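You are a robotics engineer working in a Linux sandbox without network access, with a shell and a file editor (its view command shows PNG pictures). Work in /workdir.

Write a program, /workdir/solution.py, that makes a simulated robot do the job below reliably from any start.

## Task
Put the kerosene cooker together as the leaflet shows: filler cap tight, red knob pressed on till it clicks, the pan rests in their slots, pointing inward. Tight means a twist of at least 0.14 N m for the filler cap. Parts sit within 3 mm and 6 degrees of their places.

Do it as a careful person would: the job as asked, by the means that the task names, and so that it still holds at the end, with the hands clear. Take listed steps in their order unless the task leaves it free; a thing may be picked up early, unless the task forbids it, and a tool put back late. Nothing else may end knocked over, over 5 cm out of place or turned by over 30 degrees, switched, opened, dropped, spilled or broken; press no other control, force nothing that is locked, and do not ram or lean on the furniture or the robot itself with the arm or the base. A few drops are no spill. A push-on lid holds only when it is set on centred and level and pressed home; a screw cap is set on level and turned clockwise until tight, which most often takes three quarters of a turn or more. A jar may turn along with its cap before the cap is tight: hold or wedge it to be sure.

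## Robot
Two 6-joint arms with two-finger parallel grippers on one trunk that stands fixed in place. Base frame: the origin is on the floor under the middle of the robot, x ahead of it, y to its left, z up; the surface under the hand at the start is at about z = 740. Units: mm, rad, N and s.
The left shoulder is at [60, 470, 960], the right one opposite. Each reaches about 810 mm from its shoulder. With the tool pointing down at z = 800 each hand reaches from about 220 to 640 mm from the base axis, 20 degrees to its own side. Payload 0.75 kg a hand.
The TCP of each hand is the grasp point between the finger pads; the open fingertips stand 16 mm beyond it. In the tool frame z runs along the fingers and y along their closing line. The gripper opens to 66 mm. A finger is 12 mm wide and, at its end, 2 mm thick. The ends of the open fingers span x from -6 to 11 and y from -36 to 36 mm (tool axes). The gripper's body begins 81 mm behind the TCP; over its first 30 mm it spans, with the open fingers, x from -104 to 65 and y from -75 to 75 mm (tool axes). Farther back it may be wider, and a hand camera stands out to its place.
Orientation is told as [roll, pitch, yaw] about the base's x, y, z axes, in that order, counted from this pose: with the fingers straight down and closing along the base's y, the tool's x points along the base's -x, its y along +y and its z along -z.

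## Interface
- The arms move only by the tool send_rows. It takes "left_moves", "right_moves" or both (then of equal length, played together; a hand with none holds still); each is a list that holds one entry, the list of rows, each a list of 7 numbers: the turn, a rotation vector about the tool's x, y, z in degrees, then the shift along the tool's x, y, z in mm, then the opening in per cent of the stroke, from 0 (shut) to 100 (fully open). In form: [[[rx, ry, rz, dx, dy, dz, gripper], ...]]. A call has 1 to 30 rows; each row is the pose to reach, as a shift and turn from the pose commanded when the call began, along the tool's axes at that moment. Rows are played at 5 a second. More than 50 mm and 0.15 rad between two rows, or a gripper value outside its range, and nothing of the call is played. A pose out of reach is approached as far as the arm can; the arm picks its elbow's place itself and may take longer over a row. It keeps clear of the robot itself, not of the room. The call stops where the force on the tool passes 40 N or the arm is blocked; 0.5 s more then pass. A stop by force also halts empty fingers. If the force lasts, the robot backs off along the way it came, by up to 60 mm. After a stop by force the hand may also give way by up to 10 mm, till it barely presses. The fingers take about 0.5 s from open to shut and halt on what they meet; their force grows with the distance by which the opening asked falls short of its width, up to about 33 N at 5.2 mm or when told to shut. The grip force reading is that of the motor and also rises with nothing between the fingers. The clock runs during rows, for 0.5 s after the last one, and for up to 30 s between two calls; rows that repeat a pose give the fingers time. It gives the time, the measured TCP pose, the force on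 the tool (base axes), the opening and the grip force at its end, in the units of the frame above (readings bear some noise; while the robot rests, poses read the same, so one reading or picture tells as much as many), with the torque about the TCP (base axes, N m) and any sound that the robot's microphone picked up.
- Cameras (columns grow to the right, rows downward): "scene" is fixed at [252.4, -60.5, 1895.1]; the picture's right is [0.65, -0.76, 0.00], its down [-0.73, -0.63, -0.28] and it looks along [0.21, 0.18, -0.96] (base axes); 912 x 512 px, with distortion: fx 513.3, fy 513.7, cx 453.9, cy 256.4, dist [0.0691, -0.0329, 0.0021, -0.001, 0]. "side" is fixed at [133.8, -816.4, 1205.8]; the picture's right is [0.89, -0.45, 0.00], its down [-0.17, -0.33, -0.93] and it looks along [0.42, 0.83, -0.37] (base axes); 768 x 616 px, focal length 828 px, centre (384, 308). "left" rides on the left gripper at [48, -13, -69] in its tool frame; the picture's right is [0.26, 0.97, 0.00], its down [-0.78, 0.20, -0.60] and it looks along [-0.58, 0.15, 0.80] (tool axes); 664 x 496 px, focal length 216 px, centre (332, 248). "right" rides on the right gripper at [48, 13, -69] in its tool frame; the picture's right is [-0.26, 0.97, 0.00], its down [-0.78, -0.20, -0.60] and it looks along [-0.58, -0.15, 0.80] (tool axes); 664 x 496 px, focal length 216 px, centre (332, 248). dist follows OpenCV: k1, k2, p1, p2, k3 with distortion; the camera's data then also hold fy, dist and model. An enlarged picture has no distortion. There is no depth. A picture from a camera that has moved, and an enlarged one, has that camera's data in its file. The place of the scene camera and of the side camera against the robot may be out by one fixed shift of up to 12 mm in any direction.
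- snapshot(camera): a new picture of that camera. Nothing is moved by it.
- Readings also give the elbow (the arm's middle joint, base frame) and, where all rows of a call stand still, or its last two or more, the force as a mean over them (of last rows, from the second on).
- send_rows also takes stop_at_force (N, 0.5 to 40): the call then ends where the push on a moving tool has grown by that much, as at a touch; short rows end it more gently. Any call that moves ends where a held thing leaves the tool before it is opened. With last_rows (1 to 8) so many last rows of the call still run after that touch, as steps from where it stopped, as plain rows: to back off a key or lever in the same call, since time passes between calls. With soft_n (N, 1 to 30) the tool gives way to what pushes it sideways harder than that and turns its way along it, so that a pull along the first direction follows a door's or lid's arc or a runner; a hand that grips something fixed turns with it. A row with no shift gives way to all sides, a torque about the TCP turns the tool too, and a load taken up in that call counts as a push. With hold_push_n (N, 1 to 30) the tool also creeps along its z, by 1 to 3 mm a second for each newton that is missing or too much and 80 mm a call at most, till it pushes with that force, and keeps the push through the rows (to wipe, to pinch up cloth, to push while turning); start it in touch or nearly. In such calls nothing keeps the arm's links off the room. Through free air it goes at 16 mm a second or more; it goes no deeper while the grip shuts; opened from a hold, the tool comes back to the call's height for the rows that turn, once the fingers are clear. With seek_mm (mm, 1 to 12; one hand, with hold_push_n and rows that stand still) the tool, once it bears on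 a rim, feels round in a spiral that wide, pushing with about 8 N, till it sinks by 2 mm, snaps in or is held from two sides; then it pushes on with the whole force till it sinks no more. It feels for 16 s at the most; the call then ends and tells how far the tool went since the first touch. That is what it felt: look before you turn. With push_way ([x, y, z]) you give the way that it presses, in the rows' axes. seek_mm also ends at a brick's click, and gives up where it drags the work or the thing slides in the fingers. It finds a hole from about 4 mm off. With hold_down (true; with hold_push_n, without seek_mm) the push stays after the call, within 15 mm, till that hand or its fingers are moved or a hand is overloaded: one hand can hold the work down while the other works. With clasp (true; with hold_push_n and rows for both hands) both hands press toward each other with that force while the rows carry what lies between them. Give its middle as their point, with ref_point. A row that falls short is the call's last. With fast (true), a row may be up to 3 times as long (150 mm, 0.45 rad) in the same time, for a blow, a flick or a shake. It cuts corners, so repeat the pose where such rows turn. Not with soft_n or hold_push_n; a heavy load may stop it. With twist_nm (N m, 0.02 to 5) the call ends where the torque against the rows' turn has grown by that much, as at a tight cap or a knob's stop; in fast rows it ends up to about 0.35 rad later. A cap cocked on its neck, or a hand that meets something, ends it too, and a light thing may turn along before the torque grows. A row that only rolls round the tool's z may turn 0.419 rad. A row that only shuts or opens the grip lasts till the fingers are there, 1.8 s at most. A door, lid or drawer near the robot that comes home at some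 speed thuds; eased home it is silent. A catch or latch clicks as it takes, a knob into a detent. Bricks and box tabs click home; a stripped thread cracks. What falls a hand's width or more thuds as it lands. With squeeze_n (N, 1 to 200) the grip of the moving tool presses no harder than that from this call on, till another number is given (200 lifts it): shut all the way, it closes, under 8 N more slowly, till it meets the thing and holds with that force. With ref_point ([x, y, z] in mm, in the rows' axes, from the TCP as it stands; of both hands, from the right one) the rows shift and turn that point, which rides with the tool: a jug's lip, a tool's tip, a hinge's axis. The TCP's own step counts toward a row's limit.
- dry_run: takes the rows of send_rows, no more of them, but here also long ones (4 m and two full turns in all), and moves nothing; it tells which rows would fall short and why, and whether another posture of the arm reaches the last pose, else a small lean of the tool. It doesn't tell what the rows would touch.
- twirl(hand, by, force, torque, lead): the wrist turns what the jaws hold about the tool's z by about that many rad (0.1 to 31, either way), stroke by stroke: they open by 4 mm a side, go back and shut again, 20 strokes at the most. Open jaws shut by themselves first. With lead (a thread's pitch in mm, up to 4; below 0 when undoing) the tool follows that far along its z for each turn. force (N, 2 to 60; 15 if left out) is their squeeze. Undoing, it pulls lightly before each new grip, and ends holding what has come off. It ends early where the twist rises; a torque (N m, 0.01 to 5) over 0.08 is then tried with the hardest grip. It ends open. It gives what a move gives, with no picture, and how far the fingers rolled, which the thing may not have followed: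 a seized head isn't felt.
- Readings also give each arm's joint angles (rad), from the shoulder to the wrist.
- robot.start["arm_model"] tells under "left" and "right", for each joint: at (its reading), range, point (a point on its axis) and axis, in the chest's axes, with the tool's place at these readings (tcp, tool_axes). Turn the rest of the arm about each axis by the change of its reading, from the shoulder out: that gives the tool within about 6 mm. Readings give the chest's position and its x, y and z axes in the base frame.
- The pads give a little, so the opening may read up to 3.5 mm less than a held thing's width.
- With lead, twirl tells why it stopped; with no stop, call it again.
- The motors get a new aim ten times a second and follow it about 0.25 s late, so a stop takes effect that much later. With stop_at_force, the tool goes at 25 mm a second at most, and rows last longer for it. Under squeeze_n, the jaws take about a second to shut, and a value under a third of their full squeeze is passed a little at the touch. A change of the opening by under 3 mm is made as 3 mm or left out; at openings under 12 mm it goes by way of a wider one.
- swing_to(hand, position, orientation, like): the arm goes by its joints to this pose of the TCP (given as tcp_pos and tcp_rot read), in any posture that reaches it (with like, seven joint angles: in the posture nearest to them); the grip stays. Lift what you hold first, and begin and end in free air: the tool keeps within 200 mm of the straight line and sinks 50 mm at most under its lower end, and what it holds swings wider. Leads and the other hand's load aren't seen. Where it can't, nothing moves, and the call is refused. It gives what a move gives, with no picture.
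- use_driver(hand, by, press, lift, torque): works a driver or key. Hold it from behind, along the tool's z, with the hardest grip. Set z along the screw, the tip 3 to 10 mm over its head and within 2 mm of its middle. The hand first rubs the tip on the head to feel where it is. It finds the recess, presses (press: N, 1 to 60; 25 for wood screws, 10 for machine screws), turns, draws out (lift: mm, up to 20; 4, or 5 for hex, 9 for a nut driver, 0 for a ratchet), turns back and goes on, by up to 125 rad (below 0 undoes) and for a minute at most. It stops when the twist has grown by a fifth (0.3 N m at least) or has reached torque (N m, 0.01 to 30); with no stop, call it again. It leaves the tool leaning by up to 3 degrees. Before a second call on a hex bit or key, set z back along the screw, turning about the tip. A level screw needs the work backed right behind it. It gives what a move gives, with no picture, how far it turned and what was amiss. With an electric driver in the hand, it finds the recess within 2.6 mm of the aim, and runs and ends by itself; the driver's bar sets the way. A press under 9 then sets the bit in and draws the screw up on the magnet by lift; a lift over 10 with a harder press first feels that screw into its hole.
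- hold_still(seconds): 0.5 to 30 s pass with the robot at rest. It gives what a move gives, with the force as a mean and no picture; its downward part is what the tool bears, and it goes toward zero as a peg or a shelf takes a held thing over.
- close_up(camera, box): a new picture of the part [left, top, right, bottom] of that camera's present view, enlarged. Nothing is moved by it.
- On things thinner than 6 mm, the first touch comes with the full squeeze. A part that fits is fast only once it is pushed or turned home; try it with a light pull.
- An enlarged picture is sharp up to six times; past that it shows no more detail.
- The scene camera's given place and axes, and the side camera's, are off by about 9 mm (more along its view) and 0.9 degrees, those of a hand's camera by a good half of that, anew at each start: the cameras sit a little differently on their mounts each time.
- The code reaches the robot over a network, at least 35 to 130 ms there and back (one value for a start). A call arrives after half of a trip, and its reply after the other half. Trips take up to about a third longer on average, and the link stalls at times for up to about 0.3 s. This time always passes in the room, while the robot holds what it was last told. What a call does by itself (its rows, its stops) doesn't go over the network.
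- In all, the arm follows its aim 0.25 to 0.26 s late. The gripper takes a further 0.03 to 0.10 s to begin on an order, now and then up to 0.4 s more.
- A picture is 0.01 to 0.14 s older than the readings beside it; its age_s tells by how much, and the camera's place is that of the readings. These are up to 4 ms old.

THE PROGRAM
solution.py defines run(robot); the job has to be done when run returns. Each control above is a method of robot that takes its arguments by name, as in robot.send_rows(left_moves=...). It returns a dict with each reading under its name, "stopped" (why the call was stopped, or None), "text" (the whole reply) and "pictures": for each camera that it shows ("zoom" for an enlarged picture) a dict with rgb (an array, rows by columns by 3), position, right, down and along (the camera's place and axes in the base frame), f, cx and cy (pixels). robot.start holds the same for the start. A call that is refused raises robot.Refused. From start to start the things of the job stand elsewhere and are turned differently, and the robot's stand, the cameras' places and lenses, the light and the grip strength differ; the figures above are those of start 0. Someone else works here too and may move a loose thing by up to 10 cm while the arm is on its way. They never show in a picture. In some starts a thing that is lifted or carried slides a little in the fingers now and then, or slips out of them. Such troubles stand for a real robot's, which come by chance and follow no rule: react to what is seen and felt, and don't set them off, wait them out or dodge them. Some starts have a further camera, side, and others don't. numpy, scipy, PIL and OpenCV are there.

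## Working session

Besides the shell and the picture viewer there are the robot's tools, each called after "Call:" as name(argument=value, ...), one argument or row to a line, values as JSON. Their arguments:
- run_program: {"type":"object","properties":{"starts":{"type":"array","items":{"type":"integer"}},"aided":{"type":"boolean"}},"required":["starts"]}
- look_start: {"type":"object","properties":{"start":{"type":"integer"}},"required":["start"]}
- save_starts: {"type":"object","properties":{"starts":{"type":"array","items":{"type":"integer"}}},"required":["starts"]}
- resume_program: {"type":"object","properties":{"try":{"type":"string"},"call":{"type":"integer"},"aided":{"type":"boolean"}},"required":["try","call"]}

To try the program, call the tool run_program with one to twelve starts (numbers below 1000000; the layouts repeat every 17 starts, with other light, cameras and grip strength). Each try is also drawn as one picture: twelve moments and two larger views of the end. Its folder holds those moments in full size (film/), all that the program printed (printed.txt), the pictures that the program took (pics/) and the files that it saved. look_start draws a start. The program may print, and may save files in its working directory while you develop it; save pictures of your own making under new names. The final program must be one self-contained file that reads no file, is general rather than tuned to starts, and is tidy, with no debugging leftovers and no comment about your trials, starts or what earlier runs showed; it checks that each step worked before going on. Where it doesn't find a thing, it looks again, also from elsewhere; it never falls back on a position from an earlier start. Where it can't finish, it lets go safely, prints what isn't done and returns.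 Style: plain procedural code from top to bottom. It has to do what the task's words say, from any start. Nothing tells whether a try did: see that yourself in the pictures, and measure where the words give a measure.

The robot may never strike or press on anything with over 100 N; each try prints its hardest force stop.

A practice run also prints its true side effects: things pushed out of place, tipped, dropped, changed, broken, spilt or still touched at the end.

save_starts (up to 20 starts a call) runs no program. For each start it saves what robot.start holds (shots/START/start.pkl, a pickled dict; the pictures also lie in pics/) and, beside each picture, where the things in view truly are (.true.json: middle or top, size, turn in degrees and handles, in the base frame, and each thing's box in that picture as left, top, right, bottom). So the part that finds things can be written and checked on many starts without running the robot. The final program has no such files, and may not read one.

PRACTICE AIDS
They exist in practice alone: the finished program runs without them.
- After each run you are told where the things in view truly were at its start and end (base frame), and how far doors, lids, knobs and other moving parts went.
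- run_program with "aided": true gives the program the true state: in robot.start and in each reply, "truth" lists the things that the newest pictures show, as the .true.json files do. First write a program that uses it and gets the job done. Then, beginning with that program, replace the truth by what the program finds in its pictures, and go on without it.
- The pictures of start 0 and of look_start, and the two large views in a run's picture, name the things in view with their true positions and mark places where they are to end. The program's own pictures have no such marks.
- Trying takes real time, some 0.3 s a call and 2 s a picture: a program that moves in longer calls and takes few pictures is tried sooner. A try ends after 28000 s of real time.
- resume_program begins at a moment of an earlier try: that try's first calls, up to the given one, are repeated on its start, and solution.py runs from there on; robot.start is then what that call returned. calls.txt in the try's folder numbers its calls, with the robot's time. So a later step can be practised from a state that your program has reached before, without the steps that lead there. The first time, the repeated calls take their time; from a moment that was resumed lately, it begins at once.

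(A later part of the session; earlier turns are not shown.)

View /workdir/tmp/m.png

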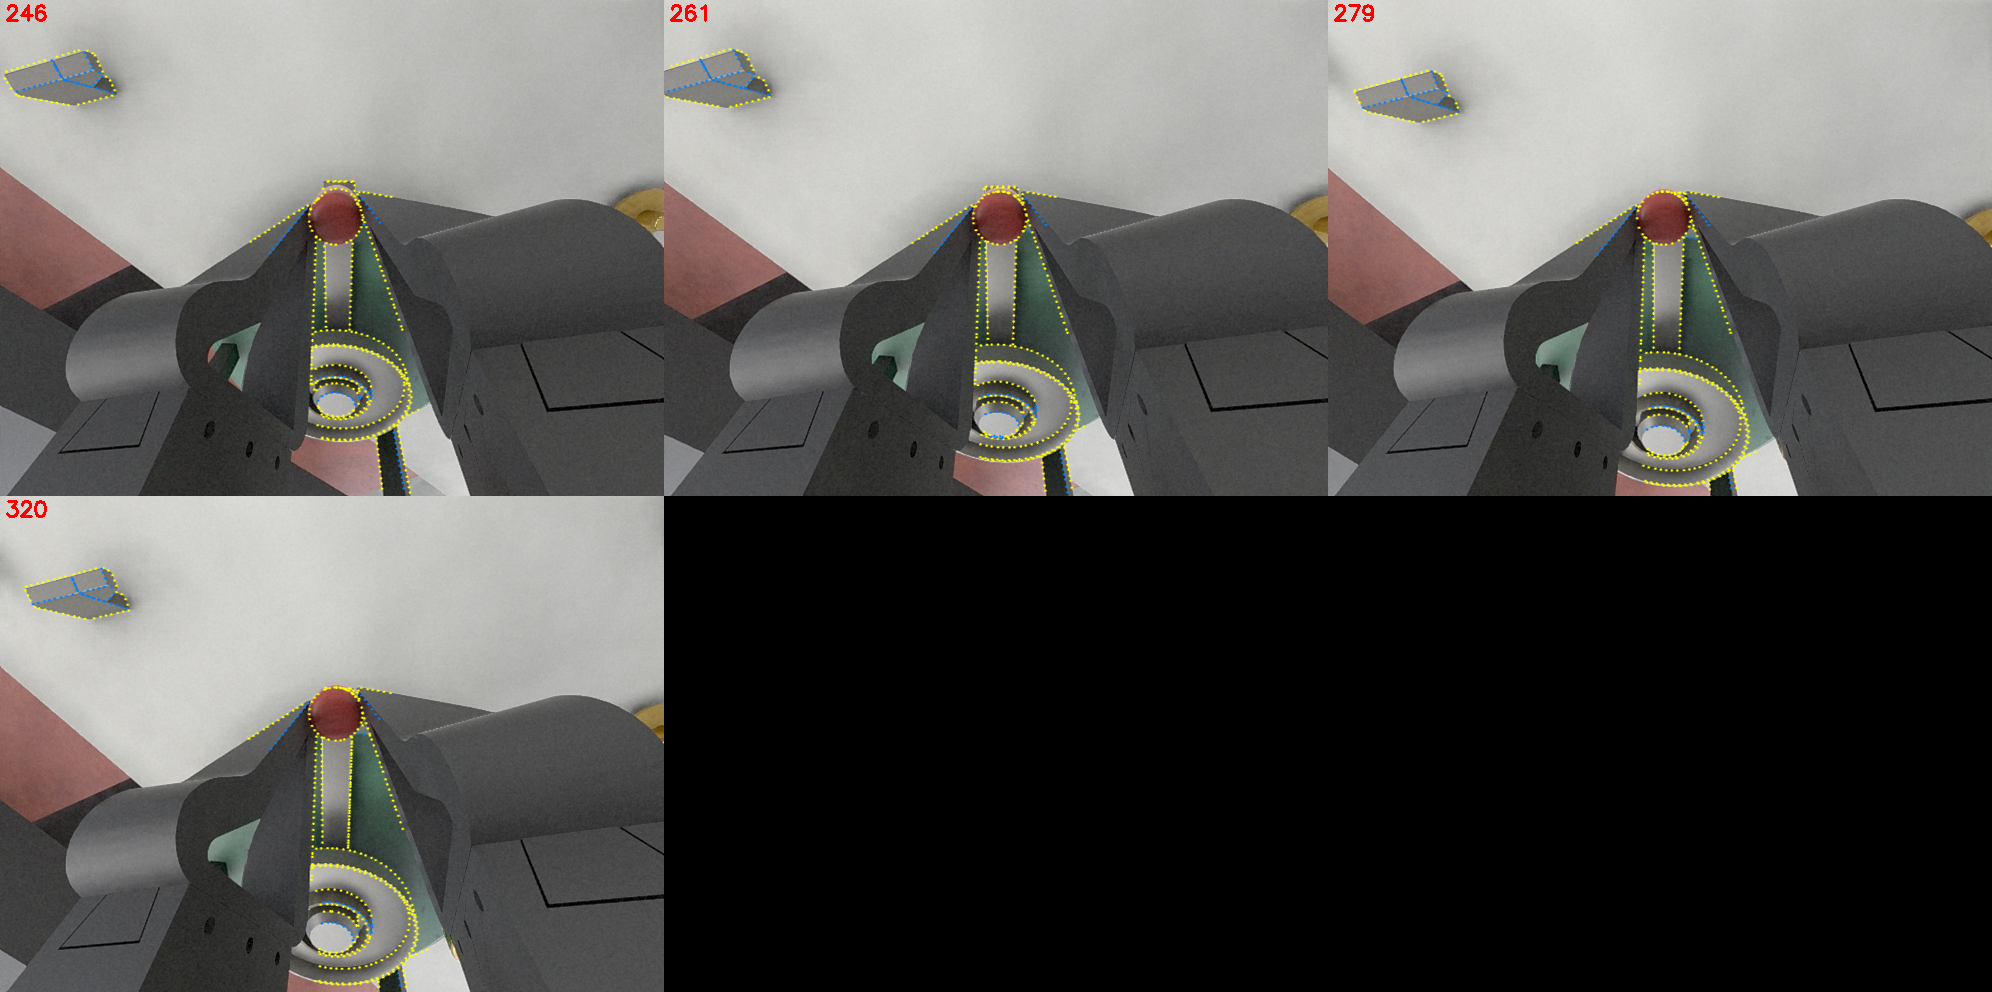

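```bash
cd /workdir && cp final.py solution.py && cp final.py final_054.py && cp -r src src_054 && sed -n 1,420p solution.py
```

```text
"""Assemble the kerosene cooker: filler cap, knob, sleeves, spreader, drum, top ring and pan rests.

Every thing is known by its shape. Fitting those shapes to the scene camera's picture gives a map of the
table; fitting them to a hand camera's picture tells where that hand truly is and how it holds a part.
Lengths are in mm, angles in rad unless a name says degrees, poses are 4 x 4 matrices.
"""
from heapq import heappop, heappush

import cv2
import numpy as np
from numpy.linalg import inv, norm
from scipy.ndimage import gaussian_filter1d
from scipy.spatial import ConvexHull
from scipy.spatial.transform import Rotation

TABLE = 740.0
UP = np.array([0.0, 0.0, 1.0])
HANDS = ("left", "right")
RANDOM = np.random.default_rng(0)


# ---------------------------------------------------------------- poses

def rotation(vector):
    return Rotation.from_rotvec(vector).as_matrix()


def frame(turn=np.eye(3), place=(0, 0, 0)):
    pose = np.eye(4)
    pose[:3, :3], pose[:3, 3] = turn, place
    return pose


def shift(x=0.0, y=0.0, z=0.0):
    return frame(place=(x, y, z))


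def spin(angle, axis=UP):
    return frame(rotation(angle * np.asarray(axis, float)))


def pose_of(step):
    """The pose, or stack of poses, for steps of six numbers: rotation vector, then shift."""
    step = np.asarray(step, float)
    pose = np.zeros(step.shape[:-1] + (4, 4))
    pose[..., :3, :3], pose[..., :3, 3], pose[..., 3, 3] = rotation(step[..., :3]), step[..., 3:], 1
    return pose


def step_of(pose):
    return np.r_[Rotation.from_matrix(pose[:3, :3]).as_rotvec(), pose[:3, 3]]


def moved(pose, points):
    return np.asarray(points, float) @ pose[:3, :3].T + pose[:3, 3]


def carry_of(pose):
    """The matrix that tells a step along this pose's axes as a step along the axes that the pose is told in."""
    carry = np.kron(np.eye(2), pose[:3, :3])
    carry[3:, :3] = np.cross(pose[:3, 3], pose[:3, :3].T).T
    return carry


def unit(vectors):
    return vectors / (norm(vectors, axis=-1, keepdims=True) + 1e-12)


def heading(pose):
    return np.arctan2(pose[1, 0], pose[0, 0])


def lean(pose):
    return np.arccos(np.clip(pose[2, 2], -1, 1))


def wrapped(angle, period=2 * np.pi):
    return (angle + period / 2) % period - period / 2


def on_table(x, y, yaw=0.0):
    return shift(x, y, TABLE) @ spin(yaw)


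def spread(degrees, mm):
    """A covariance for steps, from the standard deviations of turn and shift (one or three each)."""
    return np.diag(np.r_[np.radians(degrees) * np.ones(3), np.asarray(mm) * np.ones(3)] ** 2 + 1e-10)


# ---------------------------------------------------------------- shapes

WHITE, GREEN, BRASS, RED = (1, 1, 1), (0.32, 0.53, 0.43), (0.66, 0.51, 0.25), (0.85, 0.3, 0.28)
GREY, DULL, BLACK, SHADOW = (0.52, 0.51, 0.5), (0.35, 0.35, 0.35), (0.25, 0.25, 0.25), (0.15, 0.15, 0.15)
PINK, MAROON, BRONZE, UNKNOWN = (0.95, 0.75, 0.72), (0.45, 0.13, 0.12), (0.45, 0.32, 0.12), (np.nan, np.nan, np.nan)


def tint_of(colours):
    """Log colours, in which hue counts twice as much as brightness."""
    logs = np.log(colours + 0.1)
    return 2 * logs - logs.mean(-1, keepdims=True)


def shaded(colour, facing_up):
    return tint_of(np.multiply.outer(0.86 + 0.14 * np.asarray(facing_up), colour))


def lathe(profile, colours, at=(0, 0), smooth=()):
    """A round solid from (radius, height) points, anticlockwise; the rims listed in smooth show only as outlines."""
    profile, bands, tints, points, tangents = np.array(profile, float), [], [], [], []
    for i, ((r0, z0), (r1, z1)) in enumerate(zip(profile, profile[1:])):
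        bands.append([*at, r0, z0, r1, z1 + 0.01 * (z0 == z1)])
        colour = colours[i] if isinstance(colours, list) else colours
        tints.append(shaded(colour, (r0 - r1) / np.hypot(r1 - r0, z1 - z0)))
        if r0 > 0:
            a = np.arange(0, 2 * np.pi, 1 / r0)
            points.append(np.c_[at[0] + r0 * np.cos(a), at[1] + r0 * np.sin(a), z0 + 0 * a])
            tangents.append(np.c_[-np.sin(a), np.cos(a), 0 * a, 0 * a + (i not in smooth)])
    return {"bands": bands, "band tints": tints, "points": points, "tangents": tangents}


def block(corners, colour, edged=True):
    """A convex solid round the corners; one that is not edged only hides what lies behind it."""
    hull = ConvexHull(corners)
    points, tangents = [], []
    for i, others in enumerate(hull.neighbors):
        for j in others:
            if edged and i < j and hull.equations[i, :3] @ hull.equations[j, :3] < 0.9:
                a, b = hull.points[np.intersect1d(hull.simplices[i], hull.simplices[j])]
                part = np.arange(0.8, norm(b - a) - 0.5)[:, None]
                points.append(a + part * unit(b - a))
                tangents.append(0 * part + np.r_[unit(b - a), 1])
    planes = np.unique(hull.equations.round(5), axis=0)
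    return {"blocks": [(planes, shaded(colour, planes[:, 2]))], "points": points, "tangents": tangents, "corners": [hull.points]}


def slab(outline, y0, y1, colour, degrees=0, edged=True):
    corners = [(x, y, z) for x, z in outline for y in (y0, y1)]
    return block(moved(spin(np.radians(degrees)), corners), colour, edged)


def oblong(x0, x1, z0, z1):
    return [(x0, z0), (x1, z0), (x1, z1), (x0, z1)]


def shape_of(*solids):
    shape = {key: [item for solid in solids for item in solid.get(key, [])]
             for key in ("bands", "band tints", "blocks", "points", "tangents", "corners")}
    shape["bands"], shape["band tints"] = np.reshape(shape["bands"], (-1, 6)), np.array(shape["band tints"])
    shape["points"], shape["tangents"] = np.vstack(shape["points"]), np.vstack(shape["tangents"])
    shape["corners"] = np.vstack(shape["corners"] + [shape["points"][::4]])
    shape["middle"] = (shape["corners"].min(0) + shape["corners"].max(0)) / 2
    return dict(shape, size=norm(shape["corners"] - shape["middle"], axis=1).max() + 2, frame=np.eye(4))


def tipped(shape, degrees):
    """The shape turned by so much about z, tipped over about y, and laid down with its middle over the origin."""
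    tip = spin(np.pi / 2, (0, 1, 0)) @ spin(np.radians(degrees))
    tip = shift(*-moved(tip, shape["middle"])[:2], -moved(tip, shape["corners"])[:, 2].min()) @ tip
    return dict(shape, tip=tip, frame=tip @ shape["frame"], corners=moved(tip, shape["corners"]), middle=moved(tip, shape["middle"]))


def tube(outer, inner, height, outside, inside, stands=True):
    """An open tube; what shows through one that stands lies in its shadow."""
    profile = [(inner, 0), (outer, 0), (outer, height), (inner, height), (inner, 0.5)] + [(0, 0.5)] * stands
    return shape_of(lathe(profile, [inside, outside, GREY, inside, SHADOW], smooth=(0,)))


def red_knob(foot):
    """The knob; the foot of one that stands mirrors the table."""
    profile = [(0, 12), (3.7, 12), (3.7, 0), (8.7, 0), (9.8, 3), (10.4, 15.4), (10.6, 20), (8.3, 22), (0, 22)]
    return shape_of(lathe(profile, [MAROON, MAROON, RED, foot, foot, RED, RED, RED], smooth=(4, 5, 6, 7)))


def finger(side):
    """A finger as the hand camera sees it, in the tool's frame when shut: the blade, and the knuckle behind it."""
    blade = [(7.5, 0.17, 16), (7.5, 1.7, 16), (-2.37, 0.17, 16), (-2.37, 1.7, 16),
             (18, 3.93, -34), (18, 22.2, -34), (-23.1, 5.13, -50), (-23.1, 28.7, -50)]
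    knuckle = [(17, -31), (27, -37), (31, -44), (30, -54), (24, -82), (-20, -82), (-24, -49)]
    return shape_of(block(np.multiply(blade, (1, side, 1)), BLACK), slab(knuckle, 3 * side, 28 * side, BLACK, edged=False))


POSTS, SLOTS = (90, 210, 330), (30, 150, 270)
NECK, PIN = (0, -87.5), (135.2, 0)
SHAPES = {
    "tank": shape_of(
        lathe([(0, 0), (115, 0), (115, 37), (117, 40.7), (110.6, 45.5), (103.4, 48), (0, 48)], GREEN, smooth=(2, 4, 5)),
        lathe([(0, 74), (52, 74), (52, 86), (50.7, 86), (49, 82), (49, 79), (0, 79)], [DULL, DULL, GREY, DULL, DULL, (0.42, 0.41, 0.41)],
              smooth=(4,)),
        lathe([(25.3, 79), (25.3, 83), (23.8, 86), (22.1, 86), (22.1, 79)], [DULL, GREY, GREY, DULL], smooth=(1,)),
        lathe([(16.4, 79), (16.4, 86), (13, 90), (0, 90)], [SHADOW, GREY, GREY]),
        lathe([(12.9, 48), (12.9, 79.6), (10.3, 82), (9, 82), (0, 82)], [DULL, GREY, DULL, BLACK], NECK),
        lathe([(3, 61), (3, 72), (1.9, 74), (0, 74)], GREY, PIN, smooth=(1,)),
        slab(oblong(20, 146, 57, 61), -8.8, 8.8, GREY),
        *[slab(oblong(88.4, 101.8, 48, 165), -8.8, 8.8, BLACK, a) for a in POSTS],
        *[slab([(95, 165), (101.8, 165), (101.8, 177), (99.5, 177), (95, 171)], -8.8, 8.8, BLACK, a) for a in POSTS]),
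    "cap": shape_of(lathe([(0, 14), (14, 14), (14, 0), (17, 0), (17, 16.5), (15.7, 18), (0, 18)], [BRASS, BRONZE] + [BRASS] * 4, smooth=(4,))),
    "knob": red_knob(PINK),
    "narrow sleeve": tube(20, 18.1, 73.5, GREY, BLACK),
    "spreader": shape_of(lathe([(0, 0), (15, 0), (16.1, 3), (16.1, 7), (21, 7), (21, 9), (6, 11), (6, 21), (7, 21), (7, 23),
                                (6, 24), (0, 24)], BRASS, smooth=(2, 9))),
    "wide sleeve": tube(29, 27.2, 68.7, GREY, DULL),
    "drum": tube(48, 45.5, 79.4, UNKNOWN, GREY),
    "ring": shape_of(
        lathe([(46, 0), (94, 0), (94, 18), (91, 18), (91, 4), (49, 4), (49, 11), (46, 11), (46, 0)],
              [BLACK, BLACK, BLACK, SHADOW, BLACK, SHADOW, BLACK, BLACK]),
        *[slab(oblong(48.2, 91, low, high), 7.2 * side, 9 * side, colour, a, edged=low > 4)
          for a in SLOTS for side in (-1, 1) for low, high, colour in ((4, 12.75, BLACK), (12.75, 12.8, DULL))]),
    "rest": shape_of(
        slab([(-9, 1.4), (-7.6, 0), (29.6, 0), (31, 1.4), (31, 31), (27, 35), (-9, 35)], -5, 5, GREY),
        slab([(-9, 18.3), (-31, 29), (-31, 35), (-9, 35)], -5, 5, GREY)),
}
LOOSE_SHAPES = {**SHAPES, "narrow sleeve": tube(20, 18.1, 73.5, GREY, BLACK, False), "wide sleeve": tube(29, 27.2, 68.7, GREY, DULL, False),
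                "drum": tube(48, 45.5, 79.4, UNKNOWN, UNKNOWN, False), "knob": red_knob(RED)}

# A part that has fallen over is a kind of its own: the kind that one quarter turn makes of it, and the side that it fell to.
FALLEN = {"lying cap": ("cap", 0), "upturned cap": ("lying cap", 0), "lying knob": ("knob", 0), "upturned knob": ("lying knob", 0),
          "lying narrow sleeve": ("narrow sleeve", 0), "lying wide sleeve": ("wide sleeve", 0), "lying drum": ("drum", 0),
          "upended rest": ("rest", 0), "left-side rest": ("upended rest", 90), "right-side rest": ("upended rest", -90)}
for fallen, (righted, fell_to) in FALLEN.items():
    SHAPES[fallen] = LOOSE_SHAPES[fallen] = tipped(LOOSE_SHAPES[righted], fell_to)
FINGERS = {side: finger(side) for side in (-1, 1)}


# ---------------------------------------------------------------- fitting shapes to pictures
# A body is a pair of shape and pose; in this section poses are told in the camera's frame.

def picture_of(data):
    axes = np.array([data["right"], data["down"], data["along"]], float).T
    return {"light": tint_of(data["rgb"].astype(np.float32) / 180), "blurred": {}, "f": data["f"], "shading": 1,
            "centre": np.array([data["cx"], data["cy"]], float),
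            "pose": frame(Rotation.from_matrix(axes).as_matrix(), data["position"])}


def pixels(picture, points):
    return picture["centre"] + picture["f"] * points[..., :2] / np.maximum(points[..., 2:], 1)


def in_view(picture, spots, margin=3):
    size = picture["light"].shape[1::-1]
    return ((spots > margin) & (spots < np.subtract(size, margin))).all(-1)


def sample(picture, spots, halvings=0):
    """The picture's log colours at a table of spots, from a copy that is halved in size so many times."""
    if halvings not in picture["blurred"]:
        image = picture["light"]
        for _ in range(halvings):
            image = cv2.pyrDown(image)
        picture["blurred"][halvings] = image
    if not spots.size:
        return np.zeros(spots.shape[:2] + (3,), np.float32)
    spots = ((spots - 0.5) / 2 ** halvings).astype(np.float32)
    return cv2.remap(picture["blurred"][halvings], spots, None, cv2.INTER_LINEAR, borderMode=cv2.BORDER_REPLICATE)


def band_hits(bands, eye, rays):
    x, y, (r0, z0, r1, z1) = eye[0] - bands[:, 0], eye[1] - bands[:, 1], bands[:, 2:].T
    dx, dy, dz = rays.T[:, :, None]
    slope = (r1 - r0) / (z1 - z0)
    radius = r0 + slope * (eye[2] - z0)
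    a, b = dx ** 2 + dy ** 2 - (slope * dz) ** 2, x * dx + y * dy - radius * slope * dz
    root = np.sqrt(b * b - a * (x * x + y * y - radius ** 2))
    far = np.stack([-b - root, -b + root]) / a
    part = (eye[2] + far * dz - z0) / (z1 - z0)
    return np.where((far > 0) & (part >= 0) & (part <= 1), far, np.inf).min(0)


@np.errstate(all="ignore")
def cast(bodies, rays):
    """How far each ray from the camera gets, and the log colour that it meets."""
    reach, tints = np.full(len(rays), np.inf), np.tile(shaded(WHITE, 1), (len(rays), 1))
    for shape, pose in bodies:
        middle = moved(pose, shape["middle"])
        near = np.flatnonzero(middle @ middle - np.maximum(rays @ middle, 0) ** 2 < shape["size"] ** 2)
        if not len(near):
            continue
        pose = pose @ shape["frame"]
        eye, local, hits = inv(pose)[:3, 3], rays[near] @ pose[:3, :3], []
        if len(shape["bands"]):
            far = band_hits(shape["bands"], eye, local)
            hits.append((far.min(1), shape["band tints"][far.argmin(1)]))
        for planes, faces in shape["blocks"]:
            rate = local @ planes[:, :3].T
            far = -(planes[:, :3] @ eye + planes[:, 3]) / rate
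            entry, leave = np.where(rate < 0, far, -np.inf), np.where(rate > 0, far, np.inf).min(1)
            far = entry.max(1)
            hits.append((np.where((far < leave) & (far > 0), far, np.inf), faces[entry.argmax(1)]))
        for far, tint in hits:
            first = far < reach[near]
            reach[near[first]], tints[near[first]] = far[first], tint[first]
    return reach, tints


def outline(shape, eye):
    """Points a millimetre apart on the shape's edges and on the flanks of its round solids.

    With each comes its tangent, and a fourth number that is 0 where the edge is smooth.
    """
    points, tangents = [shape["points"]], [shape["tangents"]]
    for x, y, r0, z0, r1, z1 in shape["bands"]:
        if z1 - z0 > 1:
            slope = (r1 - r0) / (z1 - z0)
            cosine = (r0 + slope * (eye[2] - z0)) / (np.hypot(eye[0] - x, eye[1] - y) + 1e-6)
            for side in (-1, 1) if abs(cosine) < 1 else ():
                a = np.arctan2(eye[1] - y, eye[0] - x) + side * np.arccos(cosine)
                way = unit(np.array([slope * np.cos(a), slope * np.sin(a), 1]))
                part = np.arange(0.5, np.hypot(r1 - r0, z1 - z0))[:, None]
                points.append((x + r0 * np.cos(a), y + r0 * np.sin(a), z0) + part * way)
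                tangents.append(0 * part + np.r_[way, 1])
    return np.vstack(points), np.vstack(tangents)


def edge_marks(picture, bodies, others, count):
    """About count visible spots on the bodies' edges, each with its normal and the colours due on both sides."""
    points, tangents, owners = [], [], []
    for number, (shape, pose) in enumerate(bodies):
        pose = pose @ shape["frame"]
        local, ways = outline(shape, inv(pose)[:3, 3])
        points.append(moved(pose, local))
        tangents.append(np.c_[ways[:, :3] @ pose[:3, :3].T, ways[:, 3]])
        owners.append(np.full(len(local), number))
    points, tangents, owners = np.vstack(points), np.vstack(tangents), np.concatenate(owners)
    spots = pixels(picture, points)
    along = pixels(picture, points + tangents[:, :3]) - spots
    length = np.cumsum(norm(along, axis=1) * (in_view(picture, spots) & (points[:, 2] > 10)))
    pitch = max(length[-1] / count / 2, 2)
    keep = np.flatnonzero(np.diff(length // pitch, prepend=0))
    points, owners, normals = points[keep], owners[keep], unit(along[keep])[:, ::-1] * (-1, 1)
    aside = np.c_[normals, np.zeros(len(keep))] * points[:, 2:] / picture["f"]
    rays = np.vstack([points + 0.08 * unit(aside), points - 0.08 * unit(aside), points + 1.2 * aside, points - 1.2 * aside])
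    reach, tints = cast(list(bodies) + list(others), unit(rays))
    reach, tints = reach.reshape(4, -1), tints.reshape(4, -1, 3)
    seen = reach[:2].max(0) > norm(points, axis=1) + np.where(tangents[keep, 3], -0.8, 2)
    return {"points": points[seen], "normals": normals[seen], "aside": aside[seen], "owners": owners[seen],
            "contrast": picture["shading"] * np.nan_to_num(tints[2] - tints[3])[seen], "pitch": pitch}


def likeness(contrast, due):
    """How well colour steps found (any table by mark by 3) match the steps due, from below 0 to 1.

    Where the hue is to change, brightness counts little, since metal shines.
    """
    dimming = np.minimum(1.6 * due.std(1, keepdims=True), 0.75)
    contrast, due = [steps - dimming * steps.mean(-1, keepdims=True) for steps in (contrast, due)]
    size = norm(due, axis=1)
    plain = size < 0.3
    forward = np.einsum("...ij,ij->...i", contrast, unit(due))
    total = np.sqrt(np.einsum("...j,...j->...", contrast, contrast))
    match = np.clip((1.6 * forward - 0.6 * total) / np.maximum(0.5 * size, 0.12), -0.3, 1)
    return np.where(plain, 0.4 * np.minimum(total / 0.2, 1), match)


def rate_poses(picture, marks, changes, halvings):
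    """For a stack of changes of pose, how well the marks then lie on the picture's edges."""
    sides = []
    for side in (1, -1):
        points = marks["points"] + side * 1.2 * 2 ** halvings * marks["aside"]
        points = points @ changes[:, :3, :3].transpose(0, 2, 1) + changes[:, None, :3, 3]
        sides.append(sample(picture, pixels(picture, points), halvings))
    return likeness(sides[0] - sides[1], marks["contrast"]).sum(1) / max(len(marks["points"]), 12)


def sharp_edges(picture):
    """For eight normals, half-size maps from 0 to 1 of where a sharp edge is near; shadows are too soft."""
    light, maps = cv2.pyrDown(picture["light"]), []
    slopes = [(cv2.Sobel(image, -1, 1, 0), cv2.Sobel(image, -1, 0, 1)) for image in (light, cv2.GaussianBlur(light, (0, 0), 2))]
    for a in np.arange(8) * np.pi / 8:
        (step, across), (soft, _) = [[norm(float(np.cos(b)) * dx + float(np.sin(b)) * dy, axis=2) for b in (a, a + np.pi / 2)]
                                     for dx, dy in slopes]
        edge = np.clip((step - 1.3 * across) / (0.7 * step + 0.05), 0, 1) * np.clip((step - 1.2 * soft - 0.05) / 0.15, 0, 1)
        maps.append(cv2.GaussianBlur(cv2.dilate(edge, np.ones((3, 3))), (0, 0), 0.8))
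    return maps - np.min(maps, 0)


def rate_outlines(picture, marks, changes):
    """For a stack of changes of pose, the share of the marks that then lie near a sharp edge, whichever side of it is darker."""
    points = marks["points"] @ changes[:, :3, :3].transpose(0, 2, 1) + changes[:, None, :3, 3]
    spots = np.clip(pixels(picture, points), 1, np.subtract(picture["light"].shape[1::-1], 2)).astype(int) // 2
    maps = np.round(np.arctan2(*marks["normals"].T[::-1]) * 8 / np.pi).astype(int) % 8
    return picture["edges"][maps, spots[..., 1], spots[..., 0]].sum(1) / max(len(maps), 12)


def mark_slopes(picture, marks, pivot):
    """Pixels that each mark moves along its normal for a step about the pivot."""
    points, normals = marks["points"], marks["normals"]
    push = np.c_[normals, -(normals * points[:, :2]).sum(1) / points[:, 2]] * picture["f"] / points[:, 2:]
    push = push @ pivot[:3, :3]
    return np.c_[np.cross(moved(inv(pivot), points), push), push]


def nearest_edges(picture, marks, window):
    """The offset in pixels from each mark to a fitting edge within the window, and how much to trust it."""
    offsets = np.arange(-window - 3, window + 3.1, 0.5)
    normals = marks["normals"][:, None]
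    line = pixels(picture, marks["points"])[:, None] + offsets[:, None] * normals
    light = np.mean([sample(picture, line + k * normals[..., ::-1] * (1, -1)) for k in (-1, 0, 1)], 0)
    slope = gaussian_filter1d(light, 1.4, axis=1, order=1)[:, 5:-5].transpose(1, 0, 2) * 5
    offsets, size = offsets[6:-6], norm(slope, axis=2)
    peak = (size[1:-1] > size[:-2]) & (size[1:-1] >= size[2:])
    worth = likeness(slope[1:-1], marks["contrast"]) * peak
    best, each = (worth * np.exp(-(offsets[:, None] / window) ** 2)).argmax(0), np.arange(len(normals))
    before, at, after = size[best, each], size[best + 1, each], size[best + 2, each]
    fine = np.clip((before - after) / np.minimum(before - 2 * at + after, -1e-6), -1, 1) / 4
    return offsets[best] + fine, np.maximum(worth[best, each], 0)


def placed(bodies, change):
    return [(shape, change @ pose) for shape, pose in bodies]


def search(picture, bodies, others, pivot, prior):
    """The likeliest step about the pivot, by a swarm of guesses that narrows from coarse to fine."""
    marks = edge_marks(picture, bodies, others, 160)
    if len(marks["points"]) < 12:
        return np.zeros(6)
    slopes = mark_slopes(picture, marks, pivot)
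    metric, weight = slopes.T @ slopes / len(slopes), inv(prior)
    doubt = np.sqrt(np.trace(metric @ prior))
    swarm = RANDOM.multivariate_normal(np.zeros(6), 1.5 * prior, int(np.clip(120 * doubt, 200, 4000)), method="eigh")
    coarsest = int(np.clip(np.log2(doubt / 3 + 1), 0, 3))
```

```bash
cd /workdir && sed -n 421,860p solution.py
```

```text
    for halvings in [coarsest] + [level for level in range(coarsest, -1, -1) for _ in range(2)]:
        marks_near = rate_poses(picture, marks, pivot @ pose_of(swarm) @ inv(pivot), halvings)
        order = np.argsort(0.002 * ((swarm @ weight) * swarm).sum(1) - marks_near)
        best = swarm[order[:40]]
        jitter = inv(4 * weight + metric / 0.5 / 4 ** halvings)
        swarm = np.vstack([best, np.repeat(best, 10, 0) + RANDOM.multivariate_normal(np.zeros(6), jitter, 400, method="eigh")])
    return swarm[0]


def fit(picture, bodies, others, pivot, prior, step=None):
    """Move the bodies as one, by a step about the pivot with the given covariance, onto the picture's edges.

    Gives the step, the change of pose, the information gained, and for each body the share of its edges that was
    found and their length in pixels.
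    """
    step = search(picture, bodies, others, pivot, prior) if step is None else step
    weight = inv(prior)
    gained, share, length = np.zeros((6, 6)), np.zeros(len(bodies)), np.zeros(len(bodies))
    for window in (6, 4, 2.5, 2):
        marks = edge_marks(picture, placed(bodies, pivot @ pose_of(step) @ inv(pivot)), others, 500)
        if len(marks["points"]) < 8:
            break
        offsets, trust = nearest_edges(picture, marks, window)
        slopes, extra = mark_slopes(picture, marks, pivot @ pose_of(step)), np.zeros(6)
        for _ in range(6):
            misses = offsets - slopes @ extra
            weights = trust / (1 + (4 * misses / window) ** 2) ** 2 * min(1, marks["pitch"] / 4)
            gained = slopes.T @ (slopes * weights[:, None])
            extra = np.linalg.solve(gained + weight, slopes.T @ (weights * offsets) - weight @ step)
        step = step_of(pose_of(step) @ pose_of(extra))
        due = likeness(marks["contrast"], marks["contrast"]).clip(0.4)
        length = np.bincount(marks["owners"], due, len(bodies))
        share = np.bincount(marks["owners"], trust * (abs(misses) < 1), len(bodies)) / (length + 1e-6)
        length = length * marks["pitch"]
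    return {"step": step, "change": pivot @ pose_of(step) @ inv(pivot), "gained": gained, "share": share, "length": length,
            "score": share @ length / (length.sum() + 1e-6)}


def colour_marks(picture, bodies, others, count):
    """About count points on the bodies and just round the first, with the colours due there beside the table's white."""
    shape, pose = bodies[0]
    spots = pixels(picture, moved(pose, shape["corners"]))
    low, high = spots.min(0) - 12, spots.max(0) + 12
    pitch = np.sqrt(np.prod(high - low) / count)
    grid = np.stack(np.meshgrid(*[np.arange(a + pitch / 2, b, pitch) for a, b in zip(low, high)]), -1).reshape(-1, 2)
    rays = unit(np.c_[grid - picture["centre"], np.full(len(grid), picture["f"])])
    reach, tints = cast(bodies, rays)
    keep = (cast(others, rays)[0] >= reach) & ~np.isnan(tints[:, 0])
    inside = np.isfinite(reach)
    points = rays * np.where(inside, reach, norm(pose[:3, 3]))[:, None]
    return {"points": points[keep], "tints": tints[keep] - shaded(WHITE, 1), "inside": inside[keep]}


def rate_colours(picture, marks, changes, halvings):
    """For a stack of changes of pose, how well the picture shows the colours due, from 0 to 1; the spot may lie in shade."""
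    points = marks["points"] @ changes[:, :3, :3].transpose(0, 2, 1) + changes[:, None, :3, 3]
    off = sample(picture, pixels(picture, points), halvings) - picture["white"] - marks["tints"].astype(np.float32)
    bright, leeway, inside = off.mean(-1), 1 + 1.5 * marks["tints"].std(1), marks["inside"]
    hue, shade = off - bright[..., None], np.clip(bright @ ~inside / max((~inside).sum(), 1), -0.45, 0)
    bright = bright - np.outer(shade, 1 - inside / 2)
    match = 1 / (1 + ((bright / 0.35) ** 2 + (hue ** 2).sum(-1) / 0.4 ** 2) / leeway ** 2)
    return match @ inside / max(inside.sum(), 1) * np.sqrt(match @ ~inside / max((~inside).sum(), 1))


# ---------------------------------------------------------------- arms
# Joints: waist, shoulder, elbow, forearm roll, wrist pitch, wrist roll; all zero is the arm stretched along x.

AXES = np.eye(3)[[2, 1, 1, 0, 1, 0]]
FLANGE = spin(np.pi / 2, (0, 1, 0))
LOWEST, HIGHEST = np.array([-2.4, -2.6, 0.4, -1.4, 0.27, -2.85]), np.array([2.4, -0.17, 2.55, 1.4, 2.1, 2.85])
BOUNDS = LOWEST - 0.15, HIGHEST + (0.08, 0.08, 0.08, 0.08, 0.08, 0.15)
SLACK = np.array([0.006, 0.011, 0.005, 0, 0, 0.005])
STIFFNESS = np.array([60, 120, 100, 40, 40, 10]) * 1000.0
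FIXED_ERRORS = np.r_[0.015, 0.03, 0.04, 0.03, 0.04, 0.04, 0.02, 0.04, 0.04, [0.01] * 3, [1.5] * 3, 0.004, 0.004, 0.015, 15, 15, 3]
LOCAL_ERRORS = np.r_[[0.006] * 3, [1.5] * 3]


class Trouble(Exception):
    """A step did not go as planned."""


def new_arm(start, hand):
    model = start["arm_model"][hand]
    shoulder, elbow, wrist = np.array(model["point"])[[1, 3, 5]]
    arm = {"hand": hand, "shoulder": shoulder + start["chest position"],
           "links": norm([elbow - shoulder, wrist - elbow, model["tcp"] - wrist], axis=1),
           "opening": 66.0, "sag": np.zeros(6), "holds": None,
           "errors": np.zeros(27), "doubt": np.diag(np.r_[FIXED_ERRORS, LOCAL_ERRORS] ** 2), "looked from": np.zeros(6)}
    take_reading(arm, start)
    arm["aim"] = arm["read"]
    arm["mount"], arm["fitted"] = inv(picture_of(start["pictures"][hand])["pose"]) @ arm["read"], 0.5
    return arm


def take_reading(arm, reply):
    hand = arm["hand"]
    turn = Rotation.from_euler("xyz", reply[hand + "_tcp_rot"]).as_matrix() @ np.diag([-1, 1, -1])
    arm["read"], arm["width"] = frame(turn, reply[hand + "_tcp_pos"]), reply[hand + "_grip_width"]
    arm["joints"], arm["push"] = joints_for(arm, arm["read"]), reply[hand + "_wrist_force"][2]


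def chain(arm, joints):
    """The frames of the six joints, and last the tool's pose."""
    frames, pose = [], shift(*arm["shoulder"])
    for turn, length in zip(rotation(AXES * np.reshape(joints, (6, 1))), (0, 0, *arm["links"][:2], 0, 0)):
        pose = pose @ frame(turn, (length, 0, 0))
        frames.append(pose)
    return np.array(frames + [pose @ shift(arm["links"][2]) @ FLANGE])


def joints_for(arm, poses):
    """The joints for a pose or a stack of poses; out of reach the elbow comes out straight."""
    upper, fore, hand = arm["links"]
    x, y, z = np.moveaxis(poses[..., :3, 3] - hand * poses[..., :3, 2] - arm["shoulder"], -1, 0)
    span = np.sqrt(x * x + y * y + z * z)
    elbow = np.arccos(np.clip((span ** 2 - upper ** 2 - fore ** 2) / (2 * upper * fore), -1, 1))
    waist = np.arctan2(y, x)
    shoulder = -np.arcsin(z / span) - np.arctan2(fore * np.sin(elbow), upper + fore * np.cos(elbow))
    forearm = Rotation.from_euler("ZY", np.stack([waist, shoulder + elbow], -1).reshape(-1, 2)).as_matrix()
    rest = forearm.reshape(poses[..., :3, :3].shape).swapaxes(-1, -2) @ poses[..., :3, :3] @ FLANGE[:3, :3].T
    return np.stack([waist, shoulder, elbow, np.arctan2(rest[..., 1, 0], -rest[..., 2, 0]),
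                     np.arccos(np.clip(rest[..., 0, 0], -1, 1)), np.arctan2(rest[..., 0, 1], rest[..., 0, 2])], -1)


def true_joints(arm, poses):
    return joints_for(arm, shift(*-arm["errors"][18:21]) @ poses)


def joint_steps(frames, place):
    """How each joint turns the tool and moves this place on it, along the base's axes."""
    axes = np.einsum("ijk,ik->ij", frames[:6, :3, :3], AXES)
    return np.c_[axes, np.cross(axes, place - frames[:6, :3, 3])].T


def error_basis(arm, joints):
    """How the arm's unknown errors move the tool, as a step along the tool's axes.

    They are the joints' zeros, their give under gravity, the tool's mount, the map's place, and a local remainder.
    """
    frames = chain(arm, joints)
    tool = frames[6]
    by_joint, levers = joint_steps(frames, tool[:3, 3]), joint_steps(frames, moved(tool, (0, 0, -130)))[5] / 400
    by_map = np.eye(6)
    by_map[3:, :3] = np.cross(np.eye(3), tool[:3, 3] - (450, 0, TABLE)).T
    to_tool = np.kron(np.eye(2), tool[:3, :3].T)
    return np.c_[to_tool @ np.c_[by_joint, (by_joint * levers)[:, [1, 2, 4]]], np.eye(6), to_tool @ by_map, to_tool]


def kept_errors(arm, joints):
    """The share of each error that carries over from the last look to these joints."""
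    apart = norm((joints - arm["looked from"]) * (1, 1, 1, 1, 1, 0.5))
    return np.r_[np.ones(21), np.full(6, np.exp(-apart))]


def error_at(arm, joints):
    return pose_of(error_basis(arm, joints) @ (arm["errors"] * kept_errors(arm, joints)))


def tool_pose(arm):
    """Where the tool truly is."""
    return arm["read"] @ error_at(arm, arm["joints"])


def reading_for(arm, pose):
    """The joints as they read when the tool truly is at this pose."""
    joints = true_joints(arm, pose)
    for _ in range(3):
        joints = joints_for(arm, pose @ inv(error_at(arm, np.clip(joints, *BOUNDS))))
    return joints


def send(job, arm, aims, **options):
    """Play these aims, with the arm's opening; gives why the robot stopped, or None."""
    hand = arm["hand"]
    for first in range(0, len(aims), 30):
        steps = [step_of(inv(arm["aim"]) @ aim) for aim in aims[first:first + 30]]
        rows = [[*np.degrees(step[:3]), *step[3:], arm["opening"] / 0.66] for step in steps]
        reply = job["robot"].send_rows(**{hand + "_moves": [np.clip(rows, -1e4, [1e4] * 6 + [100]).tolist()]}, **options)
        take_reading(arm, reply)
        job["heard"] += str(reply.get("heard"))
        stopped = reply["stopped"] or next((key for key in reply if "out of reach" in key), None)
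        arm["aim"] = arm["read"] if stopped else aims[first + len(steps) - 1]
        if stopped:
            return stopped
    return None


def between(first, last, mm, angle=0.1):
    """Poses on the straight way from the first to the last, at most so far apart; the first is left out."""
    step = step_of(inv(first) @ last)
    count = int(max(norm(step[3:]) / mm, norm(step[:3]) / angle)) + 1
    return list(first @ pose_of(np.outer(np.arange(1, count + 1) / count, step)))


def drive(job, arm, course, **options):
    """Take the arm through these joint readings, leading each joint by its sag and by its friction's slack."""
    aims, before, far = [arm["aim"]], arm["joints"], norm(course[-1] - arm["joints"]) > 0.2
    for joints in course:
        reach = norm(chain(arm, joints)[4, :2, 3] - arm["shoulder"][:2])
        lead = arm["sag"] + np.clip((joints - before) / 0.002, -1, 1) * SLACK
        lead += np.array([0, -0.012, -0.006, 0, 0, 0]) * max(reach - 350, 0) / 220
        aims += between(aims[-1], chain(arm, np.clip(joints + lead, *BOUNDS))[6], 45, 0.14)
        before = joints
    stopped = send(job, arm, aims[1:], **options)
    if stopped:
        raise Trouble(f"the {arm['hand']} arm stopped: {stopped}")
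    arm["sag"] = np.clip(arm["sag"] + (0.8 if far else 0.35) * (before - arm["joints"]), -0.1, 0.1)


def glide(job, arm, goal, mm=20, **options):
    """Move the tool straight to a true pose."""
    drive(job, arm, [reading_for(arm, pose) for pose in between(tool_pose(arm), goal, mm)], **options)


def miss_of(arm, goal, point):
    """How far a point that rides with the tool is from where the goal puts it (base axes), and the angle that is left."""
    pose = tool_pose(arm)
    return moved(goal, point) - moved(pose, point), norm(step_of(inv(pose) @ goal)[:3])


def settle(job, arm, goal, mm=1.5, point=(0, 0, 0), tries=8):
    """Move to a true pose in free air, and correct till the point is that near sideways."""
    joints = reading_for(arm, goal)
    if abs(joints - np.clip(joints, *BOUNDS)).max() > 0.03:
        raise Trouble(f"the {arm['hand']} hand cannot reach its place")
    for attempt in range(tries):
        miss, angle = miss_of(arm, goal, point)
        if norm(miss * (1, 1, 0.5)) < mm * (1 + attempt / tries) and angle < 0.012 * (1 + mm):
            break
        if miss[2] < 0 and arm["push"] > 14:
            raise Trouble(f"the {arm['hand']} hand meets something on its way down")
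        glide(job, arm, goal)


def creep(job, arm, goal, point, mm):
    """Sink to a true pose in short steps that keep the point within so many mm of its line; ends early where it is held up."""
    heights, forces, sag = [], [], arm["sag"]
    while True:
        miss, _ = miss_of(arm, goal, point)
        heights.append(-miss[2])
        forces.append(arm["push"])
        if heights[-1] < 0.7:
            return
        patience = 4 if min(forces[-2:]) > np.median(forces) + 3.5 else 9
        if len(heights) > patience and max(heights[-patience - 1:]) - heights[-1] < 1.2:
            arm["sag"] = sag
            return
        step = 2.0 if norm(miss[:2]) < mm else 0.9
        drive(job, arm, [reading_for(arm, shift(z=heights[-1] - step) @ goal)])


def press(job, arm, goal, point, force):
    """Bend the joints one step further toward a downward push of this force at a point, and keep it on the goal's line."""
    frames = chain(arm, arm["joints"])
    down = (arm["push"] - force) * joint_steps(frames, moved(frames[6], point))[5] / STIFFNESS
    aside = reading_for(arm, shift(*miss_of(arm, goal, point)[0][:2]) @ tool_pose(arm)) - arm["joints"]
    send(job, arm, between(arm["aim"], chain(arm, joints_for(arm, arm["aim"]) + 0.55 * down + 0.4 * aside)[6], 3))


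def set_opening(job, arm, mm, **options):
    arm["opening"] = float(np.clip(mm, 0, 66))
    return send(job, arm, [arm["aim"]], **options)


# ---------------------------------------------------------------- the map
# A thing has a name, a kind and a pose; while it is in doubt how it lies, it may be any of a list of kinds.
# A mounted one has a seat on the tank, a held one a grip in the tool.

PARTS = ("cap", "knob", "narrow sleeve", "spreader", "wide sleeve", "drum", "ring", "rest 1", "rest 2", "rest 3")
FOOTPRINTS = {**{kind: norm(shape["corners"][:, :2], axis=1).max() for kind, shape in SHAPES.items()}, "tank": 117}
OBLONG = ("rest", *[kind for kind in FALLEN if "upturned" not in kind])
NOT_ROUND = ("tank", "ring", *OBLONG)
ALL_TURNS = np.radians(np.arange(-180, 180, 4))


def new_thing(name):
    kind = name.rstrip(" 123")
    return {"name": name, "upright": kind, "kind": kind, "may be": [kind], "in doubt": kind == "rest",
            "pose": None, "seat": None, "grip": None, "done": False, "toll": 3.0 if name == "ring" else 1.2, "patience": 32}


def suspect(thing):
    """Allow that a part has fallen over."""
    thing["may be"], thing["in doubt"] = [kind for kind in SHAPES if kind.endswith(thing["upright"])], True


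def among(thing, things):
    return any(thing is other for other in things)


def standing(job, but=()):
    """The things that are on the map and in no hand."""
    return [thing for thing in job["things"].values() if thing["pose"] is not None and thing["grip"] is None and not among(thing, but)]


def with_mounted(job, thing):
    """A thing and what it bears: the tank all that is mounted, the ring its rests."""
    return [thing] + [other for other in job["things"].values()
                      if other["seat"] is not None and (thing["kind"] == "tank" or bearer_of(job, other) is thing)]


def bearer_of(job, thing):
    return job["things"]["ring" if thing["upright"] == "rest" else "tank"]


def model_of(job, thing):
    """The bodies of a thing and of what is mounted on it, in its own frame."""
    return [(SHAPES[other["kind"]], np.eye(4) if other is thing else other["seat"]) for other in with_mounted(job, thing)]


def bodies_of(things, view):
    return [(SHAPES[thing["kind"]], view @ thing["pose"]) for thing in things]


def put(job, thing, pose):
    """Enter a thing's pose in the map; what it bears goes with it."""
    tank, change = job["things"]["tank"], None if thing["pose"] is None else pose @ inv(thing["pose"])
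    for other in with_mounted(job, thing):
        other["pose"] = pose if other is thing else pose @ other["seat"] if thing is tank else change @ other["pose"]
        if other["seat"] is not None:
            other["seat"] = inv(tank["pose"]) @ other["pose"]


def table_grid():
    return np.stack(np.meshgrid(np.arange(200, 860, 4.0), np.arange(-650, 650, 4.0), TABLE), -1)[:, :, 0]


def enlarged_picture(job, camera, view=None):
    """The table as a camera sees it, three times as large, put together from close-ups of equal brightness."""
    whole = job["robot"].snapshot(camera=camera)["pictures"][camera]
    size, plain = np.array(whole["rgb"].shape[1::-1]), picture_of(whole)
    view = inv(plain["pose"]) if view is None else view
    spots = pixels(plain, moved(view, table_grid()[::4, ::4].reshape(-1, 3)))
    canvas = np.zeros((*(3 * size[::-1]), 3), np.float32)
    for cell in np.ndindex(3, 3):
        left, top, right, bottom = box = [int(value) for edge in (0.01, 0.35) for value in (0.32 * np.array(cell) + edge) * size]
        if ((spots > box[:2]) & (spots < box[2:])).all(1).sum() > 40:
            tile = job["robot"].close_up(camera=camera, box=box)["pictures"]["zoom"]
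            gain = np.percentile(whole["rgb"][top:bottom, left:right], 70) / np.percentile(tile["rgb"], 70)
            scale = 3 * plain["f"] / tile["f"]
            offset = 3 * plain["centre"] - 0.5 - scale * (np.array([tile["cx"], tile["cy"]]) - 0.5)
            cv2.warpAffine(np.float32(gain * tile["rgb"]), np.c_[np.eye(2) * scale, offset], canvas.shape[1::-1], canvas,
                           cv2.INTER_LINEAR, cv2.BORDER_TRANSPARENT)
    picture = picture_of(dict(whole, rgb=canvas, f=3 * plain["f"], cx=3 * whole["cx"], cy=3 * whole["cy"]))
    spots = pixels(picture, moved(view, table_grid()[40:-40, 15:-40]))
    white = np.percentile(sample(picture, spots, 2)[in_view(picture, spots)], 60, axis=0)
    return dict(picture, view=view, fingers=[], white=white, edges=sharp_edges(picture))


def find_top(job, picture):
    """Note the outline of the table top."""
    grid = table_grid()
    light = sample(picture, pixels(picture, moved(picture["view"], grid)), 2)
    _, labels, stats, _ = cv2.connectedComponentsWithStats((norm(light - picture["white"], axis=2) < 0.5).astype(np.uint8))
    job["top"] = ConvexHull(grid[labels == 1 + stats[1:, 4].argmax(), :2]).equations


def inside_top(job, places):
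    """How far places lie inside the table's outline."""
    return -(places[..., :2] @ job["top"][:, :2].T + job["top"][:, 2]).max(-1)


def off_leaflet(x, y, z):
    """How far points are from the room at the back of the table in which the leaflet stands."""
    return np.maximum(np.maximum(685 + 0.4 * (z - TABLE) - x, -80 - y), z - 1010)


def busy_places(job, picture, kind):
    """Places on the table, 4 mm apart, where there is room for this kind of thing and more than the bare top shows."""
    grid = table_grid()
    probes = moved(picture["view"], grid + (70 * (kind == "ring"), 0, 0.8 * SHAPES[kind]["middle"][2]))
    spots = pixels(picture, probes)
    busy = (norm(sample(picture, spots, 2) - picture["white"], axis=2) > 0.6).astype(np.uint8)
    busy = (cv2.dilate(busy, np.ones((3, 3))) > 0) & in_view(picture, spots, 30) & (off_leaflet(*grid.T).T > -25)
    for other in standing(job):
        busy &= norm(grid[..., :2] - other["pose"][:2, 3], axis=2) > FOOTPRINTS[other["kind"]]
    hidden = np.isfinite(cast(picture["fingers"] + bodies_of(standing(job), picture["view"]), unit(probes[busy]))[0])
    return grid[busy][~hidden & (inside_top(job, grid[busy]) > 0), :2]


def without_known(job, picture):
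    """The picture, less the sharp edges of the things on the map."""
    free = np.ones(picture["edges"].shape[1:], np.uint8)
    for shape, pose in bodies_of(standing(job), picture["view"]):
        points = moved(pose, shape["corners"])
        if points[:, 2].min() > 10:
            cv2.fillConvexPoly(free, cv2.convexHull(np.int32(pixels(picture, points) / 2)), 0)
    return dict(picture, edges=picture["edges"] * cv2.erode(free, np.ones((7, 7))))


def candidates(picture, model, stances, places, count):
    """The best few poses for a model, tried at every place in every stance."""
    found, cells, view = [], np.unique(places // 120, axis=0, return_inverse=True)[1].ravel(), picture["view"]
    for cell in np.unique(cells):
        here = places[cells == cell]
        middle = here.mean(0)
        changes = np.tile(np.eye(4), (len(here), 1, 1))
        changes[:, :3, 3] = (here - middle) @ view[:3, :2].T
        for stance in stances:
            bodies = placed(model, view @ on_table(*middle) @ stance)
            rates = rate_colours(picture, colour_marks(picture, bodies, [], 120), changes, 1)
            if rates.max() > 0.35:
                rates = rates * (0.1 + rate_outlines(picture, edge_marks(picture, bodies[:1], [], 80), changes))
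                found += [(rates[i], on_table(*here[i]) @ stance) for i in np.argsort(-rates)[:3]]
    best = []
    for _, pose in sorted(found, key=lambda item: -item[0]):
        if len(best) < count and all(norm(other[:3, 3] - pose[:3, 3]) > 18 for other in best):
            best.append(pose)
    return best


def best_turn(picture, model, pose, angles=ALL_TURNS):
    """Of these turns about its own axis, the one at which a model with a round outline fits best."""
    body = picture["view"] @ pose
    body = fit(picture, placed(model, body), [], body, spread(0, (4, 4, 6)))["change"] @ body
    rates = [rate_poses(picture, edge_marks(picture, placed(model, body @ spin(a)), [], 400), np.eye(4)[None], 2)[0] for a in angles]
    return on_table(*(inv(picture["view"]) @ body)[:2, 3], angles[np.argmax(rates)])


def judge(job, picture, model, pose, prior):
    """Fit a model from this pose, with and without regard to light and dark; gives how sure its place is, and the fitted pose."""
    view, still, tried = picture["view"], np.eye(4)[None], []
    others, pivot = picture["fingers"] + bodies_of(standing(job), view), view @ shift(*moved(pose, model[0][0]["middle"]))
    for shading in (1, 0):
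        result = fit(dict(picture, shading=shading), placed(model, view @ pose), others, pivot, prior)
        bodies = placed(model, result["change"] @ view @ pose)
        colours = rate_colours(picture, colour_marks(picture, bodies, others, 600), still, 1)[0]
        edges = rate_outlines(picture, edge_marks(picture, bodies, others, 200), still)[0]
        tried.append((np.sqrt(colours * result["score"]) * edges ** 2 * min(result["length"].sum() / 60, 1), inv(view) @ bodies[0][1]))
    return max(tried, key=lambda item: item[0])


def find_tank(job, picture, last_seen=None):
    """Find the tank; as it stands upright on the table, it also tells the camera's height and tilt."""
    tank = job["things"]["tank"]
    model, angles = model_of(job, tank), ALL_TURNS if last_seen is None else heading(last_seen) + ALL_TURNS / 4
    poses = [best_turn(picture, model, pose, angles) for pose in candidates(picture, model, [np.eye(4)], busy_places(job, picture, "tank"), 2)]
    tried = [judge(job, picture, model, pose, spread((1, 1, 5), (3, 3, 10))) for pose in poses + [last_seen] if pose is not None]
    score, pose = max(tried, key=lambda item: item[0], default=(0, None))
    if score > 0.2:
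```

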